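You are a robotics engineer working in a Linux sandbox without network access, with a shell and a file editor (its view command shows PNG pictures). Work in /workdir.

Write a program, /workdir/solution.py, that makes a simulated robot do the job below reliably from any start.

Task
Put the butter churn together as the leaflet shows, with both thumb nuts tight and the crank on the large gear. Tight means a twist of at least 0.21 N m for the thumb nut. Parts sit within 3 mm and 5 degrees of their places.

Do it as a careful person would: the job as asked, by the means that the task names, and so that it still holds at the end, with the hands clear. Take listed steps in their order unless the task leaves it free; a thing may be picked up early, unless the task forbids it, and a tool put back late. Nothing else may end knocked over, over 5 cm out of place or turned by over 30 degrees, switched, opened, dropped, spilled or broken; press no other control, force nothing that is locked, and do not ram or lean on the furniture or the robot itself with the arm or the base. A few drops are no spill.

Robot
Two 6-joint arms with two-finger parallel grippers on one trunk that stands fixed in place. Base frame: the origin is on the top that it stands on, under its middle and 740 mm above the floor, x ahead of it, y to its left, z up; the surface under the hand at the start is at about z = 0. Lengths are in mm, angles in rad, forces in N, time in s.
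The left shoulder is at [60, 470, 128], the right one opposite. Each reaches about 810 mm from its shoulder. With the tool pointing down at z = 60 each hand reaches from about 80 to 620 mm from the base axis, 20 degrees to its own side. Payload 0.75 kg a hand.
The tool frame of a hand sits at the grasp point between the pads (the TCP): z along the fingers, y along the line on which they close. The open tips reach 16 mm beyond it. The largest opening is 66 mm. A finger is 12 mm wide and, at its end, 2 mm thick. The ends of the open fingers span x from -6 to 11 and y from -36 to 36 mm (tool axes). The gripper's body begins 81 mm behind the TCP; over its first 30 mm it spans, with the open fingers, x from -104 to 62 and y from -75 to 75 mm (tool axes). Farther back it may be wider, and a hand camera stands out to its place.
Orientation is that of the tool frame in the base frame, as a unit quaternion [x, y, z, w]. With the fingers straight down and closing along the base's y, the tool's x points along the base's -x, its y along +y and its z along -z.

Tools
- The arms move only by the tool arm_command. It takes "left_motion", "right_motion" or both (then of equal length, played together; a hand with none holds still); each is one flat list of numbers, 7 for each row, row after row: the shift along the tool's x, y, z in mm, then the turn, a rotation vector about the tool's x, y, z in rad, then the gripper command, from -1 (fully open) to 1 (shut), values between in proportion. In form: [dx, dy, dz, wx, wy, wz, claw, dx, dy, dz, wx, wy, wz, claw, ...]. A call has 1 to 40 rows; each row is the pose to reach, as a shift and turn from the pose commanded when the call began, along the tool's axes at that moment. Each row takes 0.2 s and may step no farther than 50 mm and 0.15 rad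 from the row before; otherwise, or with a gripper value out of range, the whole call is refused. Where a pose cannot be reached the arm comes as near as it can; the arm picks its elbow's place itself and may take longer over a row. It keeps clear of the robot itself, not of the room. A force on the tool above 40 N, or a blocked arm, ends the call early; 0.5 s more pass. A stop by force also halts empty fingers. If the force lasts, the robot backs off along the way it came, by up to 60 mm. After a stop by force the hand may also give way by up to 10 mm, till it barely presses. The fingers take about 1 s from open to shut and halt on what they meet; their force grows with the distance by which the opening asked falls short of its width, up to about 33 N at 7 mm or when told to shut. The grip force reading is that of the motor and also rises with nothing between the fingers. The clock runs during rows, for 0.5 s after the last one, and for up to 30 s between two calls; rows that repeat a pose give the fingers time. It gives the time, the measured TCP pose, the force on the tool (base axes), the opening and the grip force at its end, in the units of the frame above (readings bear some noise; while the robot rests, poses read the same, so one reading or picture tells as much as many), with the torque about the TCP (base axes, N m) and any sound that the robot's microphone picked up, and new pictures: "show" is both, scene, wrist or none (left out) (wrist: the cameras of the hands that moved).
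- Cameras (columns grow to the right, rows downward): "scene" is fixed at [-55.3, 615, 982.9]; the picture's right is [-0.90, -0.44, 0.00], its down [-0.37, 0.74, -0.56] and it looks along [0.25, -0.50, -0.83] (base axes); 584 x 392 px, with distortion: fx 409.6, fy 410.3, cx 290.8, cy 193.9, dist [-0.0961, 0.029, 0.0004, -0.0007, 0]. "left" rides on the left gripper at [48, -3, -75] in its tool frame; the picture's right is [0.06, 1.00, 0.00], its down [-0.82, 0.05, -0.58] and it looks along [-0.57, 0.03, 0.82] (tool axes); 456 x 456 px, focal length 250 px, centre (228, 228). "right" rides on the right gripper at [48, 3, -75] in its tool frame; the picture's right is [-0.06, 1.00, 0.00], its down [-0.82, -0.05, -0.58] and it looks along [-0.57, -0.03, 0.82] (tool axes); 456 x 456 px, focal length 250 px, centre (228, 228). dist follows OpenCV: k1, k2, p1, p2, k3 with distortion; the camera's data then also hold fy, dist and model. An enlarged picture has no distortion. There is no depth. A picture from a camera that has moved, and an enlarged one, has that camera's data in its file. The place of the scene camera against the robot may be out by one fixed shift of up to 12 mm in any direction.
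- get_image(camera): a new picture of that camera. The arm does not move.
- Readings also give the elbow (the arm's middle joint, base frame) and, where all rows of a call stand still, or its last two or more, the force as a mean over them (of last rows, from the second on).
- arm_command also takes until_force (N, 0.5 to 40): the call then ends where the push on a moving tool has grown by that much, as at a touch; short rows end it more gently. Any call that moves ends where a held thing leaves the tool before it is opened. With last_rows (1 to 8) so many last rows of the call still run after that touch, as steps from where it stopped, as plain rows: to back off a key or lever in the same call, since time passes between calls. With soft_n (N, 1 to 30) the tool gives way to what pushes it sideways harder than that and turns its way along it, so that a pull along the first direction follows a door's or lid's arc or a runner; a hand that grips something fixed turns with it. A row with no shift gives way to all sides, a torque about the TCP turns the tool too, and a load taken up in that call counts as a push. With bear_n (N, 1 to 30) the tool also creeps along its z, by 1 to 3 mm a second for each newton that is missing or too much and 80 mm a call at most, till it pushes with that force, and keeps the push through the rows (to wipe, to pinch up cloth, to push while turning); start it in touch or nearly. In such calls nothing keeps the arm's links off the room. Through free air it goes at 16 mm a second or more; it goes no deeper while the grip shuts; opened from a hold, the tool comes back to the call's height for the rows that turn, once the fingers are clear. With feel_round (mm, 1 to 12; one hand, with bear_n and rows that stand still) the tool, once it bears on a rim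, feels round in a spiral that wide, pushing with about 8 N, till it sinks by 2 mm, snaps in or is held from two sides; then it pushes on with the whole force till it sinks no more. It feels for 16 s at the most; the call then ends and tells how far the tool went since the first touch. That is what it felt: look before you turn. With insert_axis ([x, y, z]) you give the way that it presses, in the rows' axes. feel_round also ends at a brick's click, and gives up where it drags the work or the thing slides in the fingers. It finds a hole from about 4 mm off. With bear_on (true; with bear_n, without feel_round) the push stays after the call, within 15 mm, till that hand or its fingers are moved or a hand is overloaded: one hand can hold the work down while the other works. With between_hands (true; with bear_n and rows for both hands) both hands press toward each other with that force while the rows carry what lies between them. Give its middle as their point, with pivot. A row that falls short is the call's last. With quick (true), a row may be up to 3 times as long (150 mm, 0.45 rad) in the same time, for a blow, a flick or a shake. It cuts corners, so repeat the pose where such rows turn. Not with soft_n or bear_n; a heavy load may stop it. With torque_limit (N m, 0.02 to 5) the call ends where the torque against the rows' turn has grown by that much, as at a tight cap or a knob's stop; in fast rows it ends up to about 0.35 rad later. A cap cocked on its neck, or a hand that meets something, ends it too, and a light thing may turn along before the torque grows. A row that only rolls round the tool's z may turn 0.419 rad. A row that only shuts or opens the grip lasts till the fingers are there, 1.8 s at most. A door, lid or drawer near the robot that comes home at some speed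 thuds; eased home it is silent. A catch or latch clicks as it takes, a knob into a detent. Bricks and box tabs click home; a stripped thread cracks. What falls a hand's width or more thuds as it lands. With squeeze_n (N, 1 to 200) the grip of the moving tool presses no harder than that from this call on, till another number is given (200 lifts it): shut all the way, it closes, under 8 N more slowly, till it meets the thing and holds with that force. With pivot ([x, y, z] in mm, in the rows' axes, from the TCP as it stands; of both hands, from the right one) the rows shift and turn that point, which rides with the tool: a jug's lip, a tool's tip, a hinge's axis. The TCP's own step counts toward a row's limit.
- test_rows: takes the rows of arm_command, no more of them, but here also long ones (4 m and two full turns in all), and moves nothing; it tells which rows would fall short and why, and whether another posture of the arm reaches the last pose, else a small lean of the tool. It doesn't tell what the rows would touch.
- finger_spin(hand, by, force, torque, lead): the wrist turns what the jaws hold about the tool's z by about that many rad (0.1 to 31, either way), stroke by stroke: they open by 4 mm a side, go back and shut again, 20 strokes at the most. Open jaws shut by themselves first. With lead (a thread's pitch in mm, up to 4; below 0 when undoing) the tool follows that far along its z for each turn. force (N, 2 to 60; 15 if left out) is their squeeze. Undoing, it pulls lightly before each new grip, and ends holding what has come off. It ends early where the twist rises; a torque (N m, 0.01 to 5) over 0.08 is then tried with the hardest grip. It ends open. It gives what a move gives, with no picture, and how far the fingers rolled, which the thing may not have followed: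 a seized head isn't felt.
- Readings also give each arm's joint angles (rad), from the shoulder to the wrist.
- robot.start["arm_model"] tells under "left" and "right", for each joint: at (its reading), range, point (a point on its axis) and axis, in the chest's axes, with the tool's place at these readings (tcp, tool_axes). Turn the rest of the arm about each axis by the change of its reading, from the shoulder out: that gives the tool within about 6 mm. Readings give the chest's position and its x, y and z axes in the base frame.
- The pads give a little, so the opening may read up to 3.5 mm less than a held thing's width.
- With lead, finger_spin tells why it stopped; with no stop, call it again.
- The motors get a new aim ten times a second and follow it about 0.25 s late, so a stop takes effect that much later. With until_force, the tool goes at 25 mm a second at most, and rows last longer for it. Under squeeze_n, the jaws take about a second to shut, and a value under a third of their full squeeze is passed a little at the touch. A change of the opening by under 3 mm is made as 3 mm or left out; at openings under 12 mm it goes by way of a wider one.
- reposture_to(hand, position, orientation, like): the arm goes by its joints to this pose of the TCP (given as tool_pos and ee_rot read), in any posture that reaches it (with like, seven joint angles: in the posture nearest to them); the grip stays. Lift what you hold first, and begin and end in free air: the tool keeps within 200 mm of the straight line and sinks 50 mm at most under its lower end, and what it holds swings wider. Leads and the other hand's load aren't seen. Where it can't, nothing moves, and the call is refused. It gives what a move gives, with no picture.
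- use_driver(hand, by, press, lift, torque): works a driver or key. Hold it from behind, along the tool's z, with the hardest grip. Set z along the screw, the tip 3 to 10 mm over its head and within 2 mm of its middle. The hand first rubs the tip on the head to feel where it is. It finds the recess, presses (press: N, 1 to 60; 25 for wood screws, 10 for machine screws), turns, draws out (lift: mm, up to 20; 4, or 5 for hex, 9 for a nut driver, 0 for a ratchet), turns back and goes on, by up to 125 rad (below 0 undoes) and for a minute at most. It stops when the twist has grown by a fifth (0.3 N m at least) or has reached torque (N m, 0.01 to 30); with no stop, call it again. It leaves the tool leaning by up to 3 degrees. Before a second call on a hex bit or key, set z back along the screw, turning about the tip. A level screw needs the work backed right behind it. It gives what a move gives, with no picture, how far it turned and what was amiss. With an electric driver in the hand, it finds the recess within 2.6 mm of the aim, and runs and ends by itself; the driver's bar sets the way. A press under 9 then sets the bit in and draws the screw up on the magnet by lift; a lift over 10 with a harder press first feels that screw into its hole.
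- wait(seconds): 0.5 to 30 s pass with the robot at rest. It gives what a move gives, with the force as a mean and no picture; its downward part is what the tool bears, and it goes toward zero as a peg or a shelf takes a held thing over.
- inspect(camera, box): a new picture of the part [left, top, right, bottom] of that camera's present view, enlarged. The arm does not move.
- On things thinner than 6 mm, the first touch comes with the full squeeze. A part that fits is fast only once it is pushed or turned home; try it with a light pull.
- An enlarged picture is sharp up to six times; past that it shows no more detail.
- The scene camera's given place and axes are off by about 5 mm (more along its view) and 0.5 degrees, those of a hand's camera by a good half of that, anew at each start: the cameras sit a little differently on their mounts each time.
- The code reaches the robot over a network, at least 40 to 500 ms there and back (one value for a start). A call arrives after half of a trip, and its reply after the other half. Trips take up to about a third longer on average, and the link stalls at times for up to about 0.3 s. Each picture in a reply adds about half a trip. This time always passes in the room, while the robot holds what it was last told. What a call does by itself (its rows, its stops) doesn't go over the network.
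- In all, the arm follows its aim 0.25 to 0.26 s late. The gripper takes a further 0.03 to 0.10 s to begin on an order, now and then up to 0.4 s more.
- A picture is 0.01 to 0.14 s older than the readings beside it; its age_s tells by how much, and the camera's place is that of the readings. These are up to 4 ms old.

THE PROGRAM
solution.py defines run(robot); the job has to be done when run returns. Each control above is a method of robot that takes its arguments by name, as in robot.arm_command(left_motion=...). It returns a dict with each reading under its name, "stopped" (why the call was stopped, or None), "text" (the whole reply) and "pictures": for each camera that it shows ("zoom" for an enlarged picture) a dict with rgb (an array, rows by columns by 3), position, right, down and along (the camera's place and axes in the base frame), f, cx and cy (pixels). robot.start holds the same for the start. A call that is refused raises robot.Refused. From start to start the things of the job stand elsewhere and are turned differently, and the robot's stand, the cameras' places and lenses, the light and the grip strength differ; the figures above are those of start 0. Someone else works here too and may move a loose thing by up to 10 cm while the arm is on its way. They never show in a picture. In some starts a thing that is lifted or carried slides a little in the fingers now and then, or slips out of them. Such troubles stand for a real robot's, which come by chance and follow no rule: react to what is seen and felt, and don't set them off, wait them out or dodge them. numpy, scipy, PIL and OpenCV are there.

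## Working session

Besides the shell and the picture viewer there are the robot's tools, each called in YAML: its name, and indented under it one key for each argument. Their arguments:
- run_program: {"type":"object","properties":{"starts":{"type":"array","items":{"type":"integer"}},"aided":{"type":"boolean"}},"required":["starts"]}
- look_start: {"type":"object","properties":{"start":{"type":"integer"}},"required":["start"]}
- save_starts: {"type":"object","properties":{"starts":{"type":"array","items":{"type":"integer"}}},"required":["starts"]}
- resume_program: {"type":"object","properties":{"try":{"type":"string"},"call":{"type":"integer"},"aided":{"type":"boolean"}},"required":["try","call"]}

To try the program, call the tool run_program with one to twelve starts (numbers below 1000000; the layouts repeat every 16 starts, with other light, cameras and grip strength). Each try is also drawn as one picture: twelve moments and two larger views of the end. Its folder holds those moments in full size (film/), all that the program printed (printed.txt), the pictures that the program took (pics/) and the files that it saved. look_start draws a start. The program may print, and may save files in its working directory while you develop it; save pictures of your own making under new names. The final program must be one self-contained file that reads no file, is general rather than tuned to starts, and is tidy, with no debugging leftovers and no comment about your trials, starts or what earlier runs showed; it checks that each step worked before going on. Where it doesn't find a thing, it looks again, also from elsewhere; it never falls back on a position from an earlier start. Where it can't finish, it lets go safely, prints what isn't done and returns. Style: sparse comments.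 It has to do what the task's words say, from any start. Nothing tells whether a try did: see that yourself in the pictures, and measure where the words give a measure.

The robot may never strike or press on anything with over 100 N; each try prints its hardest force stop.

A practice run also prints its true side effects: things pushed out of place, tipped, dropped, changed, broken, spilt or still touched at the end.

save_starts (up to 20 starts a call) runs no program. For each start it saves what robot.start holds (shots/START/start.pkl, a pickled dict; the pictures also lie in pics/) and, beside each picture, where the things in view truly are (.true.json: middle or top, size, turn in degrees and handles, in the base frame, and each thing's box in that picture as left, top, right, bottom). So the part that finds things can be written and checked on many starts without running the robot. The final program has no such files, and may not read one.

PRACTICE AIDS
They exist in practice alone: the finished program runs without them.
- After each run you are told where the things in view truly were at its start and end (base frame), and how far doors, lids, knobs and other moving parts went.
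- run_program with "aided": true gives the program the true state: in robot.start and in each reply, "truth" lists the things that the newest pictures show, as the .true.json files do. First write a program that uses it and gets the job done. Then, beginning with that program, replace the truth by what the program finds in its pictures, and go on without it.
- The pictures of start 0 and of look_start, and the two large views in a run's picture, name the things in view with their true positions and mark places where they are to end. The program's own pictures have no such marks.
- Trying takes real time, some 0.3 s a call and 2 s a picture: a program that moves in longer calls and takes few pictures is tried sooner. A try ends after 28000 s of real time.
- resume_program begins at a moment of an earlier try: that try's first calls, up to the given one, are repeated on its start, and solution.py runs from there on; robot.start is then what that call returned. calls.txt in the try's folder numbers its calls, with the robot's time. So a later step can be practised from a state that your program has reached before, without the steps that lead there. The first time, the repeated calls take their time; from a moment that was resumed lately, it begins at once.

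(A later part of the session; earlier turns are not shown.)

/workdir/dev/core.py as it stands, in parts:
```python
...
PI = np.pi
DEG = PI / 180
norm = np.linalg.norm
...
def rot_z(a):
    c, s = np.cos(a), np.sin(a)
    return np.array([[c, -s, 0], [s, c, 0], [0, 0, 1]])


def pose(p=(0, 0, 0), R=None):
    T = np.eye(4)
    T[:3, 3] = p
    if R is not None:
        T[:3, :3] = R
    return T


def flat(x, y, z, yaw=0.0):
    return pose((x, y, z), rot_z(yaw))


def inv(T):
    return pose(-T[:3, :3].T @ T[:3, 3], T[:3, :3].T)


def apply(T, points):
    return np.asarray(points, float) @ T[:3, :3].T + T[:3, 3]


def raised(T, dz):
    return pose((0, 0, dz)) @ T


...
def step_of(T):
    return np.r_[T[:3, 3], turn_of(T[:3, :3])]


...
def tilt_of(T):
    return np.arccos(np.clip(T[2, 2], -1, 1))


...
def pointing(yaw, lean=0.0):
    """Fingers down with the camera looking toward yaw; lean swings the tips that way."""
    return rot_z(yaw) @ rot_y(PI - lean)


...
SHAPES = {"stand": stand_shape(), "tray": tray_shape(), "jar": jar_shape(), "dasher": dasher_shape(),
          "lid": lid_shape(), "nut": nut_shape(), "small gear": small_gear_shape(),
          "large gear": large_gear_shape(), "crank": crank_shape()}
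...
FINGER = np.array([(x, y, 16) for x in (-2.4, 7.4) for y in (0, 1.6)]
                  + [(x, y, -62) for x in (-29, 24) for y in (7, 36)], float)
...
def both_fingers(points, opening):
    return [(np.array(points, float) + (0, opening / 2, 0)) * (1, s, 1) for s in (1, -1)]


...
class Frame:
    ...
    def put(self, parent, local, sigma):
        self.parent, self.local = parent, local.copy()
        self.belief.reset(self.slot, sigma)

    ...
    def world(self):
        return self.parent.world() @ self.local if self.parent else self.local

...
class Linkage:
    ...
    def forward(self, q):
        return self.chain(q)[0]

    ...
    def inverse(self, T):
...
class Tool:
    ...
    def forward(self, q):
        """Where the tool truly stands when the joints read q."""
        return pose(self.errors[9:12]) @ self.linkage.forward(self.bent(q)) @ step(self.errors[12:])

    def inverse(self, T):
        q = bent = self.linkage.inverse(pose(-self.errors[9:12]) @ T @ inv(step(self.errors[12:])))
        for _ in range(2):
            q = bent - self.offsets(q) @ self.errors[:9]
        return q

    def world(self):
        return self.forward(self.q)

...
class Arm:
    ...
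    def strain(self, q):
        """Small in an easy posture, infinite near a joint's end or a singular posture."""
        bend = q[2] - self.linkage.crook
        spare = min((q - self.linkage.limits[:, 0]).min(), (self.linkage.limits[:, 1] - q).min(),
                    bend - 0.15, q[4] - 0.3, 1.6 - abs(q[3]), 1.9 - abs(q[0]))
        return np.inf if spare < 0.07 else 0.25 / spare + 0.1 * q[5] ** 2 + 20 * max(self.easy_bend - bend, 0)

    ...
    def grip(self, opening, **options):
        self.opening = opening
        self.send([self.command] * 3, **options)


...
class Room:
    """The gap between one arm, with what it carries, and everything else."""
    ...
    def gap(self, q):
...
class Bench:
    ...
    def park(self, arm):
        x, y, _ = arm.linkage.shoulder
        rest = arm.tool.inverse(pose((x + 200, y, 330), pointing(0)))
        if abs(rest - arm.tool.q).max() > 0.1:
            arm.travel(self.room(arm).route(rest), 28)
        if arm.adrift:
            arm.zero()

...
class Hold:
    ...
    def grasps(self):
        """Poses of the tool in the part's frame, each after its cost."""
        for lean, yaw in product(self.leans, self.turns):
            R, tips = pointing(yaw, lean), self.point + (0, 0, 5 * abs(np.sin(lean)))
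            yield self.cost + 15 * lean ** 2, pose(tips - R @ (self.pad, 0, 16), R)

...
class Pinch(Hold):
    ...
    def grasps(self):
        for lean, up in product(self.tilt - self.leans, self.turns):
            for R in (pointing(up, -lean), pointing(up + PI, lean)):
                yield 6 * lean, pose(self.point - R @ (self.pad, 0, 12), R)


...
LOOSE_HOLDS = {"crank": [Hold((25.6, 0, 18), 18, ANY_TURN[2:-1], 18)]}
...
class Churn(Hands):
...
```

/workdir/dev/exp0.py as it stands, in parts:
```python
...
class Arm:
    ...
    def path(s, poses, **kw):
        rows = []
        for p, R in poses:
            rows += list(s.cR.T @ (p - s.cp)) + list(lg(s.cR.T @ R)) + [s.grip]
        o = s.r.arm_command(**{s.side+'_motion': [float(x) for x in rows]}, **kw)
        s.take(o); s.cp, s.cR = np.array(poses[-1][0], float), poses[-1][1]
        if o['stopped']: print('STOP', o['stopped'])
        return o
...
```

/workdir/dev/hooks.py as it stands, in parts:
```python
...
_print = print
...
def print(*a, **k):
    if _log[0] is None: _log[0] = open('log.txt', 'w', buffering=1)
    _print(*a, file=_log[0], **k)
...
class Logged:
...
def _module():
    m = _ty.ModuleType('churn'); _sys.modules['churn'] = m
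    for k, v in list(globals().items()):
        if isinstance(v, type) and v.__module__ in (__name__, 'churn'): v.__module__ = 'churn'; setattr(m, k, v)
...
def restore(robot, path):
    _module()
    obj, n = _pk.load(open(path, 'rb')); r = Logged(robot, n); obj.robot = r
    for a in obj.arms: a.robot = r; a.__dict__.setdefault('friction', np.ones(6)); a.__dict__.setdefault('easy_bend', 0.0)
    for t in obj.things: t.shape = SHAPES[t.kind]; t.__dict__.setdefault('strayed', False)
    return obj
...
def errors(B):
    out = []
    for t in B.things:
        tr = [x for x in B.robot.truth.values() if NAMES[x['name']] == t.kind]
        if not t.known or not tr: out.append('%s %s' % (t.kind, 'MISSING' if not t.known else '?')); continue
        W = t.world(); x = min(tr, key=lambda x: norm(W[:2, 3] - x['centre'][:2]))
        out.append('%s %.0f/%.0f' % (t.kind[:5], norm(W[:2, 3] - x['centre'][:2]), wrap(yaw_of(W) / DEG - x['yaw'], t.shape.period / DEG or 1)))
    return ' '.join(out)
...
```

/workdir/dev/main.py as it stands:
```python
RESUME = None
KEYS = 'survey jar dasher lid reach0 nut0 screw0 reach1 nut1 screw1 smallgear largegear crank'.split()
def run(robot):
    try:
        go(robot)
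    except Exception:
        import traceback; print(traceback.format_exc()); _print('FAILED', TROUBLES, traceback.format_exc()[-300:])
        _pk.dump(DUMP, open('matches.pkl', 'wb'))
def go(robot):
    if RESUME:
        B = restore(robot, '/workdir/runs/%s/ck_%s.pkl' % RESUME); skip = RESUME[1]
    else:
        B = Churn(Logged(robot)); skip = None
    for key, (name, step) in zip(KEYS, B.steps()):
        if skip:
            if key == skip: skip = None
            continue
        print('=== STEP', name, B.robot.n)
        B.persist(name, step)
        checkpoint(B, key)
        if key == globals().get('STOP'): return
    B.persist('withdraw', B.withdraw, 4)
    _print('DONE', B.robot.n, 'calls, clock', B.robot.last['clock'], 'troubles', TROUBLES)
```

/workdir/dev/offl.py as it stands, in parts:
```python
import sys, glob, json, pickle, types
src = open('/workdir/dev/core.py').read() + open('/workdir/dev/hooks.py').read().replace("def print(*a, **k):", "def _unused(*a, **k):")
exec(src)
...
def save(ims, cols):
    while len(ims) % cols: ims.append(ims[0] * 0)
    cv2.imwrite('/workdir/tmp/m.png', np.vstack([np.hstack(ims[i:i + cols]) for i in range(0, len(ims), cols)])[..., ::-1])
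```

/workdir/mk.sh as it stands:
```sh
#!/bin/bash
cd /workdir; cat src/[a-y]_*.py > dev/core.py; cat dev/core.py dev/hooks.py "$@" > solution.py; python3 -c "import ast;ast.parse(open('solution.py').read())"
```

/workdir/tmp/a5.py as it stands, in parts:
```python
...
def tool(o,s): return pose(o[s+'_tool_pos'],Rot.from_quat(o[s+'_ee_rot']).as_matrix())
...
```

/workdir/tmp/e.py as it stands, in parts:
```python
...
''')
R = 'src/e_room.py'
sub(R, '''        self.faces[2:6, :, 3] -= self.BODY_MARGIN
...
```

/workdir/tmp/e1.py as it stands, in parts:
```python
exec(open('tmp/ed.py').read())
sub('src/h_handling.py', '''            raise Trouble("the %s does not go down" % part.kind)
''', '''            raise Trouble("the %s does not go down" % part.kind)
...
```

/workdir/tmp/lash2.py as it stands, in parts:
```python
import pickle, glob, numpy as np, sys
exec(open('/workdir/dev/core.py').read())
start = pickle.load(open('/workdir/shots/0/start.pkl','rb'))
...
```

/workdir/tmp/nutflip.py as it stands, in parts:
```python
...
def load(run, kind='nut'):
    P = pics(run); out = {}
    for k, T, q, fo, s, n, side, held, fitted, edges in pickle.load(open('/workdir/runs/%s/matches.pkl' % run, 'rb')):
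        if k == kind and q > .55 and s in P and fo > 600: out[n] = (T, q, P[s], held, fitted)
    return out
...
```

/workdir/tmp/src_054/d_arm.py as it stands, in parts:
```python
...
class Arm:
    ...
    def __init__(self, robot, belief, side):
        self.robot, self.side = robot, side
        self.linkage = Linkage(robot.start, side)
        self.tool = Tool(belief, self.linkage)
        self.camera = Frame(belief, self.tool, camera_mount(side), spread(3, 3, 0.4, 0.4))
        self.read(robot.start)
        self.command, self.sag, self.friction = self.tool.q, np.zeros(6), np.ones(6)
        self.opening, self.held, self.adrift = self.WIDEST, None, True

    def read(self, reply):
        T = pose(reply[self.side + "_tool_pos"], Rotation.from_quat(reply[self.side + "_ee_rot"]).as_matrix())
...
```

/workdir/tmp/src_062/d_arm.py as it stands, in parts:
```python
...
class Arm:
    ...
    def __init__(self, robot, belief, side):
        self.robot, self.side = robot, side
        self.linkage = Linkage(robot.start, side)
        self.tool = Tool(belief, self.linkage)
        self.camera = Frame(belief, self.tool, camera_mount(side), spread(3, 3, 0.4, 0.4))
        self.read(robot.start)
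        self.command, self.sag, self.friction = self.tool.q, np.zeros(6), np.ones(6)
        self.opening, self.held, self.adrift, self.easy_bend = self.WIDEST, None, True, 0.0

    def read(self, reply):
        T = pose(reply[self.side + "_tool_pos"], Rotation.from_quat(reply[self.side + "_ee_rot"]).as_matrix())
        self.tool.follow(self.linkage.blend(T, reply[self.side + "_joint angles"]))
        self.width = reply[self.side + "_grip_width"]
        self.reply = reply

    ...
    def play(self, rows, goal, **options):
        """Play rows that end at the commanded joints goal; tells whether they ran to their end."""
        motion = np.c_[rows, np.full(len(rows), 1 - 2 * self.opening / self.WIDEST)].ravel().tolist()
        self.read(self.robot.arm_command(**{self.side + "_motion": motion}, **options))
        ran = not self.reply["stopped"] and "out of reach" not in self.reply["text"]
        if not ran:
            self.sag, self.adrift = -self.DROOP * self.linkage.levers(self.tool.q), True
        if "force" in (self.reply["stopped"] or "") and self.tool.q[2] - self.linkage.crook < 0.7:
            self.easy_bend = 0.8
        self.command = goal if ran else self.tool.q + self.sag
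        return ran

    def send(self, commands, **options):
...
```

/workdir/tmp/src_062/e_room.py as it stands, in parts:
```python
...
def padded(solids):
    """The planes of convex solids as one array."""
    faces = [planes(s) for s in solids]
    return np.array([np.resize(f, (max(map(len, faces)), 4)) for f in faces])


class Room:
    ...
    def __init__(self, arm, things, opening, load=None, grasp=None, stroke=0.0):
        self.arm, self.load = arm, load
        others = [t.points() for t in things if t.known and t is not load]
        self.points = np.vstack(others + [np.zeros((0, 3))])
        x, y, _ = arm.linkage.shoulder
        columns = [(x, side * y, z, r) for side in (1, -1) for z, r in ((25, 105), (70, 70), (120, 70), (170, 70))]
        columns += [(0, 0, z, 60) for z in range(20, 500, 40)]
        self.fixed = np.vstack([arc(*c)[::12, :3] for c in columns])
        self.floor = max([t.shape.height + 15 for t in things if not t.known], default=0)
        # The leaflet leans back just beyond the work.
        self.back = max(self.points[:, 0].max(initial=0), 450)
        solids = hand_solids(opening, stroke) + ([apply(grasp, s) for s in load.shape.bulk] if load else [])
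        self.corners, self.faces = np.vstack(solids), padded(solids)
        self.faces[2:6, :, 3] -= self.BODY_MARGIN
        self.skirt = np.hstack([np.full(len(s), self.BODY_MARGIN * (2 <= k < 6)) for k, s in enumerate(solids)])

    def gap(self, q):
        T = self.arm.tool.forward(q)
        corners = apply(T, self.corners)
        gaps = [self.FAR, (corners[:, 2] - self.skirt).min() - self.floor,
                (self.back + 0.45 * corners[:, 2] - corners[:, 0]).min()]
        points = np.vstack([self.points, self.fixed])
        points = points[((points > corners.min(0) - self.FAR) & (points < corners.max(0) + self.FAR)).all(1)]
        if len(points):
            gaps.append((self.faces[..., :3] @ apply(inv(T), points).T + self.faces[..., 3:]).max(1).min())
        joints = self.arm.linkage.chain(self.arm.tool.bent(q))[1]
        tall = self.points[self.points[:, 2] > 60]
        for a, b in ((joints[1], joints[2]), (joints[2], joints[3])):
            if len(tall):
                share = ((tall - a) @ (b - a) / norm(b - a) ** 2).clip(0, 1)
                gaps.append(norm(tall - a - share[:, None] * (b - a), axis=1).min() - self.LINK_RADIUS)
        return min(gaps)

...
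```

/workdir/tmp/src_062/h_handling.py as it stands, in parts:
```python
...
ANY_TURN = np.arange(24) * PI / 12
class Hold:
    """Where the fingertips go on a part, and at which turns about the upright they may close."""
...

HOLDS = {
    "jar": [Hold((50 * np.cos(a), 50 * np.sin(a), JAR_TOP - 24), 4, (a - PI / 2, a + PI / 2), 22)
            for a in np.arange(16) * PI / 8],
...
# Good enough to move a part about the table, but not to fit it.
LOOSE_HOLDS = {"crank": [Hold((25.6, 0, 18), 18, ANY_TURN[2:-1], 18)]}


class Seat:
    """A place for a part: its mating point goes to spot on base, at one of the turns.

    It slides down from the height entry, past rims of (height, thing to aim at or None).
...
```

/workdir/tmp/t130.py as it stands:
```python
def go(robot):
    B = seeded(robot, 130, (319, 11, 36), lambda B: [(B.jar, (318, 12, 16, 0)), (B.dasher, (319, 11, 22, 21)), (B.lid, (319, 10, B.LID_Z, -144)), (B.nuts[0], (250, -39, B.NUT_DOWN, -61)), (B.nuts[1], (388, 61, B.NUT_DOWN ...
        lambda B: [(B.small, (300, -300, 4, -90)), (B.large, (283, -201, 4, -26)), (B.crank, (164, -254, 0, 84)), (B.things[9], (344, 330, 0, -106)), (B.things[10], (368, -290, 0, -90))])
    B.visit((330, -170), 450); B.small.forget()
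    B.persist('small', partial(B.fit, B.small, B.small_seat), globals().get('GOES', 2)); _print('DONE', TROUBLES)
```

```bash
cd /workdir; grep -v " see " runs/065_start130/log.txt | cut -c1-600 | head -50; ls runs/065_start130 runs/065_start130/film
```

```text
    9 examine small gear f1499 n92 q0.87 (151.5 -395.0 -3.2 | -2.6 0.8 yaw -24.3)
    13 examine small gear f1499 n242 q0.79 (149.8 -396.9 -4.1 | 0.6 1.1 yaw 48.3)
  13 FOUND small gear (149.8 -396.9 -4.1 | 0.6 1.1 yaw 48.3)
  [plan] 17 left small gear cost inf
  [plan] 17 right small gear cost 7.4 lean 24 yaw 48
  >> 19 arm_command right hand out of reach, approached as far as the arm can: row 19 (row 19: the arm would meet the robot's body; short by 6.0 mm and 0.017 rad)
  ## TROUBLE the right arm was stopped: out of reach
Could not yet small: the right arm was stopped: out of reach
  [plan] 25 left small gear cost inf
  [plan] 25 right small gear cost 7.8 lean 24 yaw 48
  >> 27 arm_command right hand out of reach, approached as far as the arm can: row 19 (row 19: the arm would meet the robot's body; short by 8.0 mm and 0.017 rad)
  ## TROUBLE the right arm was stopped: out of reach
Could not yet small: the right arm was stopped: out of reach
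Traceback (most recent call last):
  File "solution.py", line 2235, in run
    go(robot)
    ~~^^^^^^^
  File "solution.py", line 2269, in go
    B.persist('small', partial(B.fit, B.small, B.small_seat), globals().get('GOES', 2)); _print('DONE', TROUBLES)
    ~~~~~~~~~^^^^^^^^^^^^^^^^^^^^^^^^^^^^^^^^^^^^^^^^^^^^^^^^^^^^^^^^^^^^^^^^^^^^^^^^^^
  File "solution.py", line 2068, in persist
    raise Halt("no try worked")
churn.Halt: no try worked

runs/065_start130:
calls.txt
ex0009.pkl
ex0013.pkl
film
film.png
log.txt
matches.pkl
ov0005.jpg
ov0008.jpg
ov0009.jpg
ov0012.jpg
ov0013.jpg
ov0016.jpg
ov0017.jpg
ov0024.jpg
ov0025.jpg
pics
printed.txt
solution.py

runs/065_start130/film:
00_0s.png
01_38s.png
02_79s.png
03_135s.png
04_194s.png
05_273s.png
06_382s.png
07_531s.png
08_694s.png
09_858s.png
10_1005s.png
11_1124s.png
```

```bash
cd /workdir; cat > tmp/probe.py <<'E'
def go(robot):
    B = Churn(Logged(robot)); left, right = B.arms
    for a in B.arms: B.park(a)
    arm = right; out = []
    B.things = []
    arm.grip(34)
    room = B.room(arm)
    sh = arm.linkage.shoulder
    back = inv(arm.linkage.forward(arm.command))
    k = 0
    for b in (40,):
      for r in (105, 120, 135, 150, 170, 200):
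        for z in (12, 60):
          for lean in (0, 12, 24, 36, -12, -24, -36):
            for yaw in (0, 45, 90, 135, 180):
                R = pointing((b + yaw) * DEG, lean * DEG)
                tips = np.r_[sh[:2] + r * np.array([np.cos(b * DEG), np.sin(b * DEG)]), z]
                T = pose(tips - R @ (2.5, 0, 16), R)
                q = arm.linkage.inverse(T)
                if arm.strain(q) == np.inf: continue
                qs = np.linspace(arm.command, q, 9)[1:]
                rows = np.c_[[step_of(back @ arm.linkage.forward(x)) for x in qs], np.zeros(len(qs))].ravel().tolist()
                try:
                    t = robot.test_rows(right_motion=rows)['text']
                except robot.Refused as e:
                    t = 'REFUSED %s' % e
                out.append((b, r, z, lean, yaw, q, room.gap(q), t))
                if k < 12: print(b, r, z, lean, yaw, room.gap(q), t[:700]); k += 1
    _pk.dump(out, open('probe.pkl', 'wb')); _print(len(out))
E
./mk.sh dev/main.py tmp/probe.py
```

```text
(no output)
```

run_program:
  starts: [130]

```text
start 130: the program ran to its end; ended at 136 s after 329 calls; force stops 0; side effects: none; picture: runs/066_start130/film.png
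truly, at the start (base frame, mm): churn stand middle [319.0, 0.0, 82.0], turned 30.0 degrees; churn jar middle [382.0, 262.0, 64.0], turned -106.0 degrees; churn dasher middle [296.0, 413.0, 77.0], turned 55.0 degrees; churn lid middle [430.0, -290.0, 22.0], turned -90.0 degrees; small gear middle [338.0, -275.0, 14.0], turned -90.0 degrees; large gear middle [283.0, -201.0, 22.0], turned -26.0 degrees; churn crank middle [164.0, -254.0, 22.0], turned 84.0 degrees; thumb nut middle [470.0, 382.0, 12.0], turned 5.0 degrees; thumb nut middle [335.0, -397.0, 12.0], turned 103.0 degrees; grey prep tray middle [368.0, -290.0, 6.0], turned -90.0 degrees; churn leaflet middle [613.0, 30.0, 133.0], turned -90.0 degrees; teal prep tray middle [344.0, 330.0, 6.0], turned -106.0 degrees; napkin middle [326.0, -584.0, 18.0], its own corners [[304.0, -585.0, 1.0], [259.0, -657.0, 1.0], [353.0, -586.0, 1.0], [361.0, -460.0, 3.0]], 23% lying open
truly, at the end (base frame, mm): churn stand middle [319.0, 0.0, 82.0], turned 30.0 degrees; churn jar middle [382.0, 262.0, 64.0], turned -106.0 degrees; churn dasher middle [296.0, 413.0, 77.0], turned 55.0 degrees; churn lid middle [430.0, -290.0, 22.0], turned -90.0 degrees; small gear middle [338.0, -275.0, 14.0], turned -90.0 degrees; large gear middle [283.0, -201.0, 22.0], turned -26.0 degrees; churn crank middle [164.0, -254.0, 22.0], turned 84.0 degrees; thumb nut middle [470.0, 382.0, 12.0], turned 5.0 degrees; thumb nut middle [335.0, -397.0, 12.0], turned 103.0 degrees; napkin middle [326.0, -584.0, 18.0], its own corners [[304.0, -585.0, 1.0], [259.0, -657.0, 1.0], [353.0, -586.0, 1.0], [361.0, -460.0, 3.0]], 23% lying open; teal prep tray middle [344.0, 330.0, 6.0], turned -106.0 degrees; grey prep tray middle [368.0, -290.0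, 6.0], turned -90.0 degrees
322
```

```bash
cd /workdir; head -c 2500 runs/066_start130/log.txt; python3 - <<'E'
import pickle,re,collections
out=pickle.load(open('runs/066_start130/probe.pkl','rb'))
tab=collections.defaultdict(dict)
for b,r,z,lean,yaw,q,gap,t in out:
    m=re.findall(r'row 8:[^)]*?short by ([\d.]+) mm',t)
    tab[(z,lean,yaw)][r]='%5.0f/%s'%(gap, m[0] if m else ('ok' if 'body' not in t else 'x'))
for k in sorted(tab): print(k, '  '.join('%d:%s'%x for x in sorted(tab[k].items())))
E
```

```text
40 105 12 0 0 -31.498920624933106 right hand would fall short: row 8 (row 8: the arm would meet the robot's body; short by 41.0 mm and 0.087 rad; no clear posture reaches the last pose from here)
40 105 12 0 45 -48.40299487517828 right hand would fall short: row 7, 8 (row 7: the arm would meet the robot's body; short by 19.0 mm and 0.087 rad; no clear posture reaches the last pose from here)
40 105 12 0 90 -46.99892062493308 right hand would fall short: row 7, 8 (row 7: the arm would meet the robot's body; short by 27.0 mm and 0.175 rad; no clear posture reaches the last pose from here)
40 105 12 0 135 -54.99999999999994 right hand would fall short: row 7, 8 (row 7: the arm would meet the robot's body; short by 27.0 mm and 0.227 rad; no clear posture reaches the last pose from here)
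40 105 12 12 0 -51.17554549074208 right hand would fall short: row 7, 8 (row 7: the arm would meet the robot's body; short by 16.0 mm and 0.035 rad; no clear posture reaches the last pose from here)
40 105 12 12 45 -53.24981907105797 right hand would fall short: row 7, 8 (row 7: the arm would meet the robot's body; short by 30.0 mm and 0.122 rad; no clear posture reaches the last pose from here)
40 105 12 12 90 -46.99892062493308 right hand would fall short: row 7, 8 (row 7: the arm would meet the robot's body; short by 25.0 mm and 0.157 rad; no clear posture reaches the last pose from here)
40 105 12 12 135 -56.71015550984778 right hand would fall short: row 7, 8 (row 7: the arm would meet the robot's body; short by 20.0 mm and 0.157 rad; no clear posture reaches the last pose from here)
40 105 12 24 45 -57.525373345508655 right hand would fall short: row 7, 8 (row 7: the arm would meet the robot's body; short by 44.0 mm and 0.175 rad; no clear posture reaches the last pose from here)
40 105 12 24 90 -46.998920624933135 right hand would fall short: row 7, 8 (row 7: the arm would meet the robot's body; short by 26.0 mm and 0.14 rad; no clear posture reaches the last pose from here)
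40 105 12 24 135 -37.387387157243325 right hand would fall short: row 7, 8 (row 7: the arm would meet the robot's body; short by 10.0 mm and 0.087 rad; no clear posture reaches the last pose from here)
40 105 12 36 45 -56.72229209104941 right hand would fall short: row 6, 7, 8 (row 6: the arm would meet the robot's body; short by 15.0 mm and 0.07 rad; no clear posture reaches the last pose from here)
(12, -36, 0) 105:    3/16.0  120:    9/ok  135:    9/ok  150:    9/ok  170:    9/ok  200:    9/ok
(12, -36, 45) 105:   -0/35.0  120:    3/15.0  135:    9/ok  150:    9/ok  170:    9/ok  200:    9/ok
(12, -36, 90) 105:  -23/x  120:  -17/x  135:  -11/27.0  150:   -1/13.0  170:    9/ok  200:    9/ok
(12, -36, 135) 135:  -56/x  150:  -46/x  170:  -32/29.0  200:  -10/27.0
(12, -24, 0) 105:   -3/20.0  120:   10/ok  135:   10/ok  150:   10/ok  170:   10/ok  200:   10/ok
(12, -24, 45) 105:   -9/39.0  120:   -2/18.0  135:    3/ok  150:   10/ok  170:   10/ok  200:   10/ok
(12, -24, 90) 105:  -33/x  120:  -23/x  135:  -13/34.0  150:   -2/17.0  170:   10/ok  200:   10/ok
(12, -24, 135) 105:  -54/x  120:  -54/x  135:  -54/x  150:  -46/x  170:  -32/27.0  200:  -10/ok
(12, -12, 0) 105:  -21/26.0  120:   -7/8.0  135:    8/ok  150:   11/ok  170:   11/ok  200:   11/ok
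(12, -12, 45) 105:  -27/x  120:  -16/33.0  135:   -9/17.0  150:   -2/ok  170:   11/ok  200:   11/ok
(12, -12, 90) 105:  -45/x  120:  -32/x  135:  -17/37.0  150:   -2/19.0  170:   11/ok  200:   11/ok
(12, -12, 135) 105:  -53/x  120:  -49/x  135:  -45/x  150:  -40/37.0  170:  -31/16.0  200:  -10/ok
(12, 0, 0) 105:  -31/41.0  120:  -20/22.0  135:  -13/8.0  150:    2/ok  170:   12/ok  200:   12/ok
(12, 0, 45) 105:  -48/x  120:  -38/46.0  135:  -27/30.0  150:  -17/17.0  170:   -2/ok  200:   12/ok
(12, 0, 90) 105:  -47/x  120:  -32/x  135:  -17/38.0  150:   -2/18.0  170:   12/ok  200:   12/ok
(12, 0, 135) 105:  -55/x  120:  -55/x  135:  -48/41.0  150:  -38/26.0  170:  -24/ok  200:   -2/ok
(12, 12, 0) 105:  -51/x  120:  -48/37.0  135:  -36/23.0  150:  -21/7.0  170:   -2/ok  200:   11/ok
(12, 12, 45) 105:  -53/x  120:  -49/x  135:  -44/41.0  150:  -33/27.0  170:  -19/9.0  200:    2/ok
(12, 12, 90) 105:  -47/x  120:  -32/x  135:  -17/39.0  150:   -2/17.0  170:   11/ok  200:   11/ok
(12, 12, 135) 105:  -57/x  120:  -46/48.0  135:  -36/31.0  150:  -25/12.0  170:  -11/ok  200:    8/ok
(12, 24, 0) 135:  -42/37.0  150:  -37/26.0  170:  -28/17.0  200:  -12/11.0
(12, 24, 45) 105:  -58/x  120:  -50/x  135:  -44/x  150:  -39/37.0  170:  -27/23.0  200:   -8/ok
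(12, 24, 90) 105:  -47/x  120:  -32/x  135:  -17/33.0  150:   -2/17.0  170:   10/ok  200:   10/ok
(12, 24, 135) 105:  -37/x  120:  -27/37.0  135:  -16/16.0  150:   -6/ok  170:    8/ok  200:   10/ok
(12, 36, 45) 105:  -57/x  120:  -55/x  135:  -52/x  150:  -46/x  170:  -32/34.0  200:  -11/9.0
(12, 36, 90) 105:  -40/x  120:  -31/x  135:  -17/32.0  150:   -2/15.0  170:    9/ok  200:    9/ok
(12, 36, 135) 105:  -15/43.0  120:   -7/22.0  135:    2/ok  150:    9/ok  170:    9/ok  200:    9/ok
(60, -36, 0) 105:   14/24.0  120:   27/3.0  135:   39/ok  150:   40/ok  170:   40/ok  200:   40/ok
(60, -36, 45) 105:    1/33.0  120:   10/20.0  135:   19/ok  150:   28/ok  170:   40/ok  200:   40/ok
(60, -36, 90) 105:  -25/x  120:  -19/30.0  135:  -13/13.0  150:   -1/ok  170:   18/ok  200:   40/ok
(60, -36, 135) 135:  -56/26.0  150:  -46/16.0  170:  -32/3.0  200:  -10/ok
(60, -24, 0) 105:   -2/27.0  120:   12/5.0  135:   26/ok  150:   39/ok  170:   40/ok  200:   40/ok
(60, -24, 45) 105:   -9/33.0  120:   -4/21.0  135:    4/ok  150:   14/ok  170:   27/ok  200:   40/ok
(60, -24, 90) 105:  -28/34.0  120:  -23/30.0  135:  -15/13.0  150:   -2/ok  170:   18/ok  200:   40/ok
(60, -24, 135) 105:  -55/30.0  120:  -55/30.0  135:  -55/22.0  150:  -46/9.0  170:  -32/ok  200:  -10/ok
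(60, -12, 0) 105:  -21/30.0  120:   -7/6.0  135:    8/ok  150:   23/ok  170:   39/ok  200:   40/ok
(60, -12, 45) 105:  -16/33.0  120:  -14/26.0  135:  -11/5.0  150:   -2/ok  170:   12/ok  200:   33/ok
(60, -12, 90) 105:  -27/32.0  120:  -23/30.0  135:  -17/13.0  150:   -2/ok  170:   18/ok  200:   40/ok
(60, -12, 135) 105:  -37/30.0  120:  -37/30.0  135:  -38/17.0  150:  -38/ok  170:  -29/ok  200:   -8/ok
(60, 0, 0) 105:  -20/31.0  120:  -18/11.0  135:  -13/ok  150:    2/ok  170:   22/ok  200:   40/ok
(60, 0, 45) 105:  -20/30.0  120:  -20/29.0  135:  -20/10.0  150:  -17/ok  170:   -2/ok  200:   19/ok
(60, 0, 90) 105:  -20/30.0  120:  -20/30.0  135:  -17/14.0  150:   -2/ok  170:   18/ok  200:   40/ok
(60, 0, 135) 105:  -20/30.0  120:  -20/30.0  135:  -20/14.0  150:  -20/ok  170:  -20/ok  200:   -2/ok
(60, 12, 0) 105:  -29/31.0  120:  -30/18.0  135:  -26/ok  150:  -11/ok  170:    0/ok  200:   26/ok
(60, 12, 45) 105:  -29/30.0  120:  -29/31.0  135:  -29/14.0  150:  -26/ok  170:  -12/ok  200:   10/ok
(60, 12, 90) 105:  -27/32.0  120:  -23/32.0  135:  -17/16.0  150:   -2/ok  170:   18/ok  200:   40/ok
(60, 12, 135) 105:  -16/33.0  120:  -14/29.0  135:  -11/10.0  150:   -7/ok  170:   -3/ok  200:    8/ok
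(60, 24, 0) 105:  -32/30.0  120:  -37/25.0  135:  -41/5.0  150:  -38/ok  170:  -20/ok  200:    8/ok
(60, 24, 45) 105:  -41/33.0  120:  -40/32.0  135:  -41/19.0  150:  -39/5.0  170:  -25/ok  200:   -4/ok
(60, 24, 90) 105:  -29/35.0  120:  -23/34.0  135:  -16/18.0  150:   -2/ok  170:   18/ok  200:   40/ok
(60, 24, 135) 105:   -9/36.0  120:   -4/28.0  135:    1/5.0  150:    6/ok  170:   13/ok  200:   24/ok
(60, 36, 0) 135:  -43/24.0  150:  -48/15.0  170:  -50/ok  200:  -26/ok
(60, 36, 45) 105:  -51/x  120:  -52/35.0  135:  -53/27.0  150:  -46/12.0  170:  -32/ok  200:  -11/ok
(60, 36, 90) 105:  -26/40.0  120:  -19/38.0  135:  -13/19.0  150:   -1/ok  170:   18/ok  200:   40/ok
(60, 36, 135) 105:    4/37.0  120:   10/26.0  135:   16/ok  150:   22/ok  170:   32/ok  200:   40/ok
```

```bash
cd /workdir; awk '{printf "%s%s ", $1, substr($4,1,1)}' runs/063_start134/calls.txt | fold -w 200 | sed -n 5,14p; ls runs/063_start134/pics | wc -l;  ls runs/063_start134/pics | grep png | tr '\n' ' ' | cut -c1-3000
```

```text
a 183a 184a 185a 186a 187a 188i 189a 190a 191a 192a 193a 194a 195a 196a 197a 198a 199a 200a 201a 202a 203a 204a 205i 206a 207i 208a 209i 210a 211a 212a 213i 214a 215a 216g 217i 218a 219a 220a 221g 222
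i 223a 224i 225a 226a 227a 228a 229a 230a 231a 232a 233a 234a 235a 236g 237i 238a 239a 240g 241i 242a 243a 244a 245g 246i 247a 248a 249i 250a 251a 252a 253a 254a 255i 256a 257a 258a 259i 260g 261a 262
a 263a 264i 265a 266a 267a 268a 269a 270a 271a 272i 273a 274a 275a 276a 277a 278a 279i 280a 281a 282a 283i 284a 285a 286a 287g 288i 289a 290a 291a 292i 293a 294a 295i 296a 297a 298a 299a 300i 301a 302
a 303i 304a 305a 306a 307a 308i 309a 310a 311a 312i 313a 314a 315a 316a 317i 318a 319a 320a 321a 322a 323i 324a 325a 326a 327a 328i 329a 330a 331a 332a 333a 334i 335a 336a 337a 338a 339i 340a 341a 342
a 343a 344a 345i 346a 347a 348a 349a 350a 351i 352a 353a 354a 355i 356a 357a 358a 359a 360a 361r 362a 363a 364a 365g 366a 367a 368g 369a 370a 371g 372a 373a 374a 375g 376i 377a 378a 379g 380i 381a 382
a 383a 384a 385a 386g 387i 388a 389a 390a 391a 392a 393a 394a 395i 396a 397a 398a 399a 400a 401i 402a 403a 404a 405a 406a 407i 408a 409i 410a 411a 412a 413a 414i 415a 416a 417a 418i 419a 420a 421a 422
a 423a 424a 425a 426a 427a 428a 429a 430r 431a 432a 433a 434a 435g 436i 437a 438a 439a 440g 441i 442a 443a 444i 445a 446a 447a 448a 449i 450a 451a 452a 453i 454g 455i 456a 457a 458i 459a 460a 461a 462
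i 463a 464a 465a 466i 467a 468a 469a 470i 471a 472a 473a 474g 475i 476a 477a 478a 479i 480a 481a 482a 483a 484a 485i 486a 487a 488a 489a 490i 491i 492a 493a 494a 495a 496i 497a 498a 499a 500a 501a 502
i 503a 504a 505a 506a 507i 508a 509a 510i 511a 512a 513a 514a 515i 516a 517i 518a 519a 520a 521a 522i 523a 524a 525i 526a 527a 528a 529a 530a 531i 532a 533a 534i 535a 536a 537a 538a 539a 540i 541a 542
a 543a 544a 545i 546a 547a 548a 549a 550a 551a 552a 553a 554a 555a 556a 557r 558a 559a 560a 561a 562g 563i 564a 565a 566a 567g 568i 569a 570i 571a 572a 573a 574a 575a 576i 577a 578a 579a 580i 581g 582
416
000_left.png 000_right.png 000_scene.png 012_left.png 013_zoom.png 014_zoom.png 015_zoom.png 019_left.png 020_zoom.png 021_zoom.png 022_zoom.png 023_zoom.png 025_zoom.png 026_zoom.png 030_left.png 034_left.png 035_zoom.png 042_right.png 043_zoom.png 044_zoom.png 045_zoom.png 047_zoom.png 051_right.png 052_zoom.png 053_zoom.png 054_zoom.png 062_left.png 063_zoom.png 070_left.png 071_zoom.png 075_zoom.png 084_zoom.png 088_zoom.png 089_left.png 090_zoom.png 097_zoom.png 104_zoom.png 109_zoom.png 112_left.png 113_zoom.png 118_left.png 119_zoom.png 123_zoom.png 131_zoom.png 136_zoom.png 137_left.png 138_zoom.png 141_zoom.png 144_zoom.png 149_zoom.png 151_zoom.png 154_zoom.png 156_zoom.png 165_zoom.png 173_zoom.png 180_zoom.png 184_zoom.png 190_right.png 191_zoom.png 196_right.png 197_zoom.png 199_zoom.png 208_zoom.png 212_zoom.png 213_right.png 214_zoom.png 222_zoom.png 240_zoom.png 243_zoom.png 245_zoom.png 249_zoom.png 252_right.png 253_zoom.png 258_right.png 259_zoom.png 261_zoom.png 274_right.png 275_zoom.png 278_right.png 279_zoom.png 284_right.png 285_zoom.png 288_zoom.png 294_zoom.png 299_zoom.png 300_right.png 304_zoom.png 313_zoom.png 320_zoom.png 324_zoom.png 328_right.png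 329_zoom.png 334_zoom.png 337_zoom.png 342_zoom.png 345_zoom.png 351_zoom.png 355_zoom.png 360_zoom.png 367_zoom.png 372_zoom.png 378_zoom.png 384_zoom.png 390_zoom.png 396_zoom.png 401_zoom.png 411_left.png 415_left.png 418_left.png 422_left.png 423_zoom.png 426_left.png 427_zoom.png 434_right.png 435_zoom.png 443_zoom.png 449_zoom.png 456_zoom.png 458_zoom.png 463_zoom.png 467_zoom.png 485_left.png 486_zoom.png 490_left.png 491_zoom.png 494_zoom.png 499_zoom.png 503_zoom.png 504_left.png 506_zoom.png 509_zoom.png 513_zoom.png 517_zoom.png 521_zoom.png 525_left.png 526_zoom.png 530_zoom.png 537_zoom.png 542_zoom.png 543_zoom.png 548_zoom.png 554_zoom.png 560_zoom.png 563_zoom.png 568_zoom.png 570_zoom.png 575_zoom.png 578_zoom.png 585_zoom.png 588_zoom.png 594_zoom.png 599_zoom.png 617_right.png 618_zoom.png 622_right.png 623_zoom.png 625_zoom.png 631_zoom.png 635_zoom.png 636_right.png 641_zoom.png 651_zoom.png 653_zoom.png 655_zoom.png 659_zoom.png 662_right.png 663_zoom.png 667_right.png 668_zoom.png 670_zoom.png 676_zoom.png 682_zoom.png 683_right.png 685_zoom.png 687_zoom.png 689_zoom.png 691_zoom.png 698_right.png 699_zoom.png 703_right.png 704_zoom.png 710_left.png 711_zoom.png 714_zoom.png 722_zoom.png 726_zoom.png 727_left.png 728_zoom.png 731_zoom.png 739_zoom.png 741_zoom.png 745_zoom.png 750_right.png 751_zoom.png 755_right.png 756_zoom.png 758_zoom.png 764_zoom.png 771_zoom.png 772_right.png 773_zoom.png 778_zoom.png 783_zoom.png 791_zoom.png 796_zoom.png 808_zoom.png 819_zoom.png 823_zoom.png 
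```

```bash
cd /workdir; python3 - <<'E'
from PIL import Image
d='runs/063_start134/pics/'
n=['384_zoom','390_zoom','396_zoom','401_zoom','411_left','415_left','418_left','422_left']
W=Image.new('RGB',(4*400,800))
for i,x in enumerate(n): W.paste(Image.open(d+x+'.png').resize((400,400)),(i%4*400,i//4*400))
W.save('tmp/v.png')
E
```

```text
(no output)
```

View /workdir/tmp/v.png

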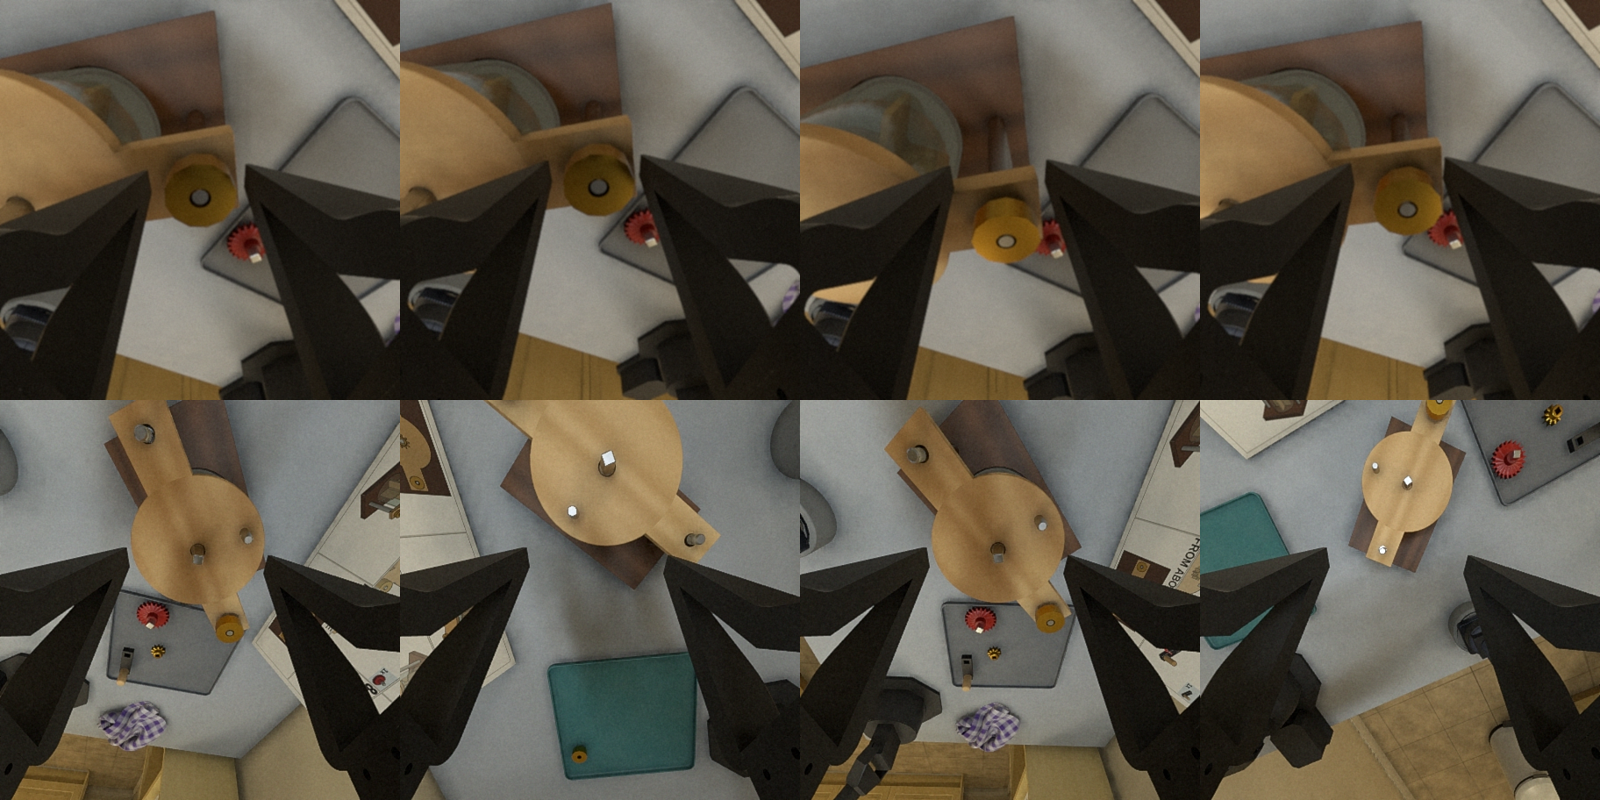

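```bash
cd /workdir; cat tmp/ed.py; python3 - <<'E'
import sys; sys.path.insert(0,'tmp')
def sub(f,a,b):
    s=open(f).read(); assert s.count(a)==1,(f,a,s.count(a)); open(f,'w').write(s.replace(a,b))
sub('src/d_arm.py','''        self.opening, self.held, self.adrift, self.easy_bend = self.WIDEST, None, True, 0.0
''','''        self.opening, self.held, self.adrift = self.WIDEST, None, True
        self.easy_bend, self.keep_off = 0.0, 118.0
''')
sub('src/d_arm.py','''            self.easy_bend = 0.8
''','''            self.easy_bend = 0.8
        if "robot's body" in self.reply["text"]:
            self.keep_off += 2
''')
sub('src/e_room.py','''        self.corners, self.faces = np.vstack(solids), padded(solids)
''','''        self.corners, self.faces = np.vstack(solids), padded(solids)
        self.tips = np.vstack(both_fingers(FINGER[:4], opening))
''')
sub('src/e_room.py','''        corners = apply(T, self.corners)
        gaps = [self.FAR, (corners[:, 2] - self.skirt).min() - self.floor,
                (self.back + 0.45 * corners[:, 2] - corners[:, 0]).min()]
''','''        corners = apply(T, self.corners)
        # Going by its readings, the robot keeps the fingertips off the arm's own column.
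        tips = apply(self.arm.linkage.forward(q), self.tips) - self.arm.linkage.shoulder
        gaps = [self.FAR, (corners[:, 2] - self.skirt).min() - self.floor,
                (self.back + 0.45 * corners[:, 2] - corners[:, 0]).min(),
                norm(tips[:, :2], axis=1).min() - self.arm.keep_off]
''')
sub('src/h_handling.py','''HOLDS = {
    "jar"''','''def off_centre(radius, height, width):
    return [Hold(rot_z(a) @ (radius, 0, height), width, (a, a + PI), cost=radius) for a in ANY_TURN[::2]]


HOLDS = {
    "jar"''')
sub('src/h_handling.py','''LOOSE_HOLDS = {"crank": [Hold((25.6, 0, 18), 18, ANY_TURN[2:-1], 18)]}
''','''LOOSE_HOLDS = {
    "nut": off_centre(7, 4, 27) + off_centre(11, 4, 25),
    "small gear": off_centre(8, 2.5, 27) + off_centre(12, 2.5, 25),
    "crank": [Hold((25.6, 0, 18), 18, ANY_TURN[2:-1], 18)],
}
''')
sub('dev/hooks.py',"a.__dict__.setdefault('easy_bend', 0.0)","a.__dict__.setdefault('easy_bend', 0.0); a.__dict__.setdefault('keep_off', 118.0)")
E
echo "GOES=6" > tmp/goes.py; ./mk.sh dev/main.py dev/seed.py tmp/t130.py tmp/goes.py
```

```text
def sub(path, old, new):
    path = '/workdir/' + path
    s = open(path).read()
    assert s.count(old) == 1, (path, old, s.count(old))
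    open(path, 'w').write(s.replace(old, new))
def between(path, a, b, new):
    path = '/workdir/' + path
    s = open(path).read()
    i = s.index(a); j = s.index(b, i) if b else len(s)
    open(path, 'w').write(s[:i] + new + s[j:])
```

resume_program:
  try: "063_start130"
  call: 541

```text
start 130: the program ran to its end; ended at 1164 s after 47 calls; force stops 0; side effects: none; picture: runs/067_start130/film.png
truly, at the start (base frame, mm): churn stand middle [319.0, 0.0, 82.0], turned 30.0 degrees; churn jar middle [382.0, 262.0, 64.0], turned -106.0 degrees; churn dasher middle [296.0, 413.0, 77.0], turned 55.0 degrees; churn lid middle [430.0, -290.0, 22.0], turned -90.0 degrees; small gear middle [338.0, -275.0, 14.0], turned -90.0 degrees; large gear middle [283.0, -201.0, 22.0], turned -26.0 degrees; churn crank middle [164.0, -254.0, 22.0], turned 84.0 degrees; thumb nut middle [470.0, 382.0, 12.0], turned 5.0 degrees; thumb nut middle [335.0, -397.0, 12.0], turned 103.0 degrees; grey prep tray middle [368.0, -290.0, 6.0], turned -90.0 degrees; churn leaflet middle [613.0, 30.0, 133.0], turned -90.0 degrees; teal prep tray middle [344.0, 330.0, 6.0], turned -106.0 degrees; napkin middle [326.0, -584.0, 18.0], its own corners [[304.0, -585.0, 1.0], [259.0, -657.0, 1.0], [353.0, -586.0, 1.0], [361.0, -460.0, 3.0]], 23% lying open
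truly, at the end (base frame, mm): churn stand middle [319.0, 11.0, 82.0], turned 36.0 degrees; churn jar middle [318.0, 12.0, 76.0], turned -148.0 degrees; churn dasher middle [319.0, 11.0, 95.0], turned 21.0 degrees; churn lid middle [319.0, 10.0, 148.0], turned -144.0 degrees; small gear middle [152.0, -395.0, 10.0], turned 48.0 degrees; large gear middle [283.0, -201.0, 22.0], turned -26.0 degrees; churn crank middle [164.0, -254.0, 22.0], turned 84.0 degrees; thumb nut middle [388.0, 61.0, 155.0], turned -136.0 degrees; thumb nut middle [250.0, -39.0, 155.0], turned -61.0 degrees; churn leaflet middle [613.0, 30.0, 133.0], turned -90.0 degrees; teal prep tray middle [344.0, 330.0, 6.0], turned -106.0 degrees; grey prep tray middle [368.0, -290.0, 6.0], turned -90.0 degrees
FAILED ['the small gear cannot be taken hold of', 'the small gear cannot be taken hold of', 'the small gear cannot be taken hold of', 'the small gear cannot be taken hold of', 'the small gear cannot be taken hold of', 'the small gear cannot be taken hold of'] B.persist('small', partial(B.fit, B.small, B.small_seat), globals().get('GOES', 2)); _print('DONE', TROUBLES)
    ~~~~~~~~~^^^^^^^^^^^^^^^^^^^^^^^^^^^^^^^^^^^^^^^^^^^^^^^^^^^^^^^^^^^^^^^^^^^^^^^^^^
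  File "solution.py", line 2083, in persist
    raise Halt("no try worked")
churn.Halt: no try worked
```

```bash
cd /workdir; grep -v " see " runs/067_start130/log.txt | cut -c1-300 | head -14; cat > tmp/an.py <<'E'
import sys,glob
src=open('/workdir/dev/core.py').read()+open('/workdir/dev/hooks.py').read()
exec(src); print=_print
_module()
B,side,*_=_pk.load(open(sorted(glob.glob('/workdir/runs/067_start130/ex*.pkl'))[-1],'rb'))
for t in B.things: t.shape=SHAPES[t.kind]
part=B.small; part.put(None, flat(151,-396,0,48*DEG), np.zeros(6)); part.known=True
arm=B.arms[1]
print(arm.tool.errors[:9]/DEG, arm.tool.errors[9:12])
room=Room(arm,B.things,32.5)
for hold in HOLDS[part.kind]+LOOSE_HOLDS[part.kind]:
    best=[]
    for cost,g in hold.grasps():
        r=[]
        for T in (part.world()@g, raised(part.world()@g,50)):
            q=arm.tool.inverse(T); tips=apply(arm.linkage.forward(q),room.tips)-arm.linkage.shoulder
            r+= [arm.strain(q), room.gap(q), norm(tips[:,:2],axis=1).min()]
        if r[0]<np.inf: best.append((-r[5],np.array(r),180-tilt_of(g)/DEG))
    if best:
        b=min(best,key=lambda x:x[0]); print(hold.point, b[1], b[2])
E
python3 tmp/an.py | sort -k9 | head -40
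```

```text
    9 examine small gear f1499 n88 q0.89 (151.6 -394.7 -1.0 | -2.3 0.3 yaw -132.4)
    13 examine small gear f1499 n219 q0.75 (149.6 -397.3 -3.6 | 1.0 1.3 yaw 48.2)
  13 FOUND small gear (149.6 -397.3 -3.7 | 1.1 1.4 yaw 48.2)
  [plan] 17 left small gear cost inf
  [plan] 17 right small gear cost inf
  [plan] 17 left small gear cost inf
  [plan] 17 right small gear cost inf
  [plan] 17 left small gear cost inf
  [plan] 17 left small gear cost inf
  [plan] 17 left small gear cost inf
  [plan] 17 left small gear cost inf
  [plan] 17 left small gear cost inf
  [plan] 17 left small gear cost inf
  [plan] 17 left small gear cost inf
[-4.   -6.93  2.5 ] [  1.04 -39.3   98.3    0.78 -38.02  97.7 ] 24.0
[-6.93 -4.    2.5 ] [  2.14 -58.77  98.4    1.15 -58.77  97.74] 24.0
[10.39  6.    2.5 ] [  2.18 -59.46 115.4    1.22 -59.46 114.61] 24.0
[-10.39   6.     2.5 ] [  3.07 -21.6   96.4    2.65 -21.83  96.17] 24.0
[12.   0.   2.5] [  0.45   2.54 124.72   0.4    6.58 124.58] 24.0
[ 0.   0.  12.6] [  0.47  -5.27 112.73   0.41  -5.47 112.53] 24.0
[ 0.  12.   2.5] [  0.78 -26.34 100.07   0.64 -26.34  99.59] 24.0
[4.   6.93 2.5 ] [  1.14 -42.41 104.33   0.84 -39.78 103.69] 24.0
[-10.39  -6.     2.5 ] [  2.11 -59.13  95.16   1.14 -59.13  94.52] 24.0
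[6.93 4.   2.5 ] [  2.19 -57.84 111.91   1.21 -57.84 111.15] 24.0
[ -0.  -12.    2.5] [  1.53 -21.45 103.51   1.29 -14.82 103.18] 36.0
[-6.   10.39  2.5 ] [  1.95 -23.14  94.86   1.64 -23.36  94.64] 36.0
[-4.    6.93  2.5 ] [  1.97 -20.62  97.38   1.66 -20.83  97.17] 36.0
[ 0.   0.  12.6] [  2.57 -12.68 105.32   2.17 -12.83 105.17] 36.0
[8.  0.  2.5] [  0.46   2.54 120.73   0.41   2.58 120.58] 24.0
[-6.93  4.    2.5 ] [  3.13 -17.73 100.27   2.7  -17.95 100.05] 24.0
[10.39 -6.    2.5 ] [  3.47   0.81 119.74   2.99   1.57 119.57] 24.0
[0.  8.  2.5] [  1.44 -27.95 100.16   1.2  -21.45  99.77] 36.0
[ 0.17 -0.47  0.75 -0.5  -0.71 -2.57 -0.17  0.04 -0.02] [0.46 1.85 0.62]
[ 6.   10.39  2.5 ] [  1.16 -41.4  106.17   0.85 -41.4  105.52] 24.0
[ -6.   -10.39   2.5 ] [  1.02 -39.31  97.16   0.77 -36.47  96.57] 24.0
[-8.   0.   2.5] [  0.51 -13.23 104.77   0.44 -13.43 104.57] 24.0
[-0.  -8.   2.5] [  1.51 -22.2  102.53   1.27 -15.81 102.19] 36.0
[-12.    0.    2.5] [  0.52 -17.23 100.77   0.45 -17.43 100.57] 24.0
[ 4.   -6.93  2.5 ] [  2.06  -9.67 108.33   1.75  -9.83 108.17] 36.0
[  6.   -10.39   2.5 ] [  2.08  -6.74 111.26   1.77  -6.89 111.11] 36.0
[ 6.93 -4.    2.5 ] [  3.4   -2.84 115.83   2.94  -2.35 115.65] 24.0
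```

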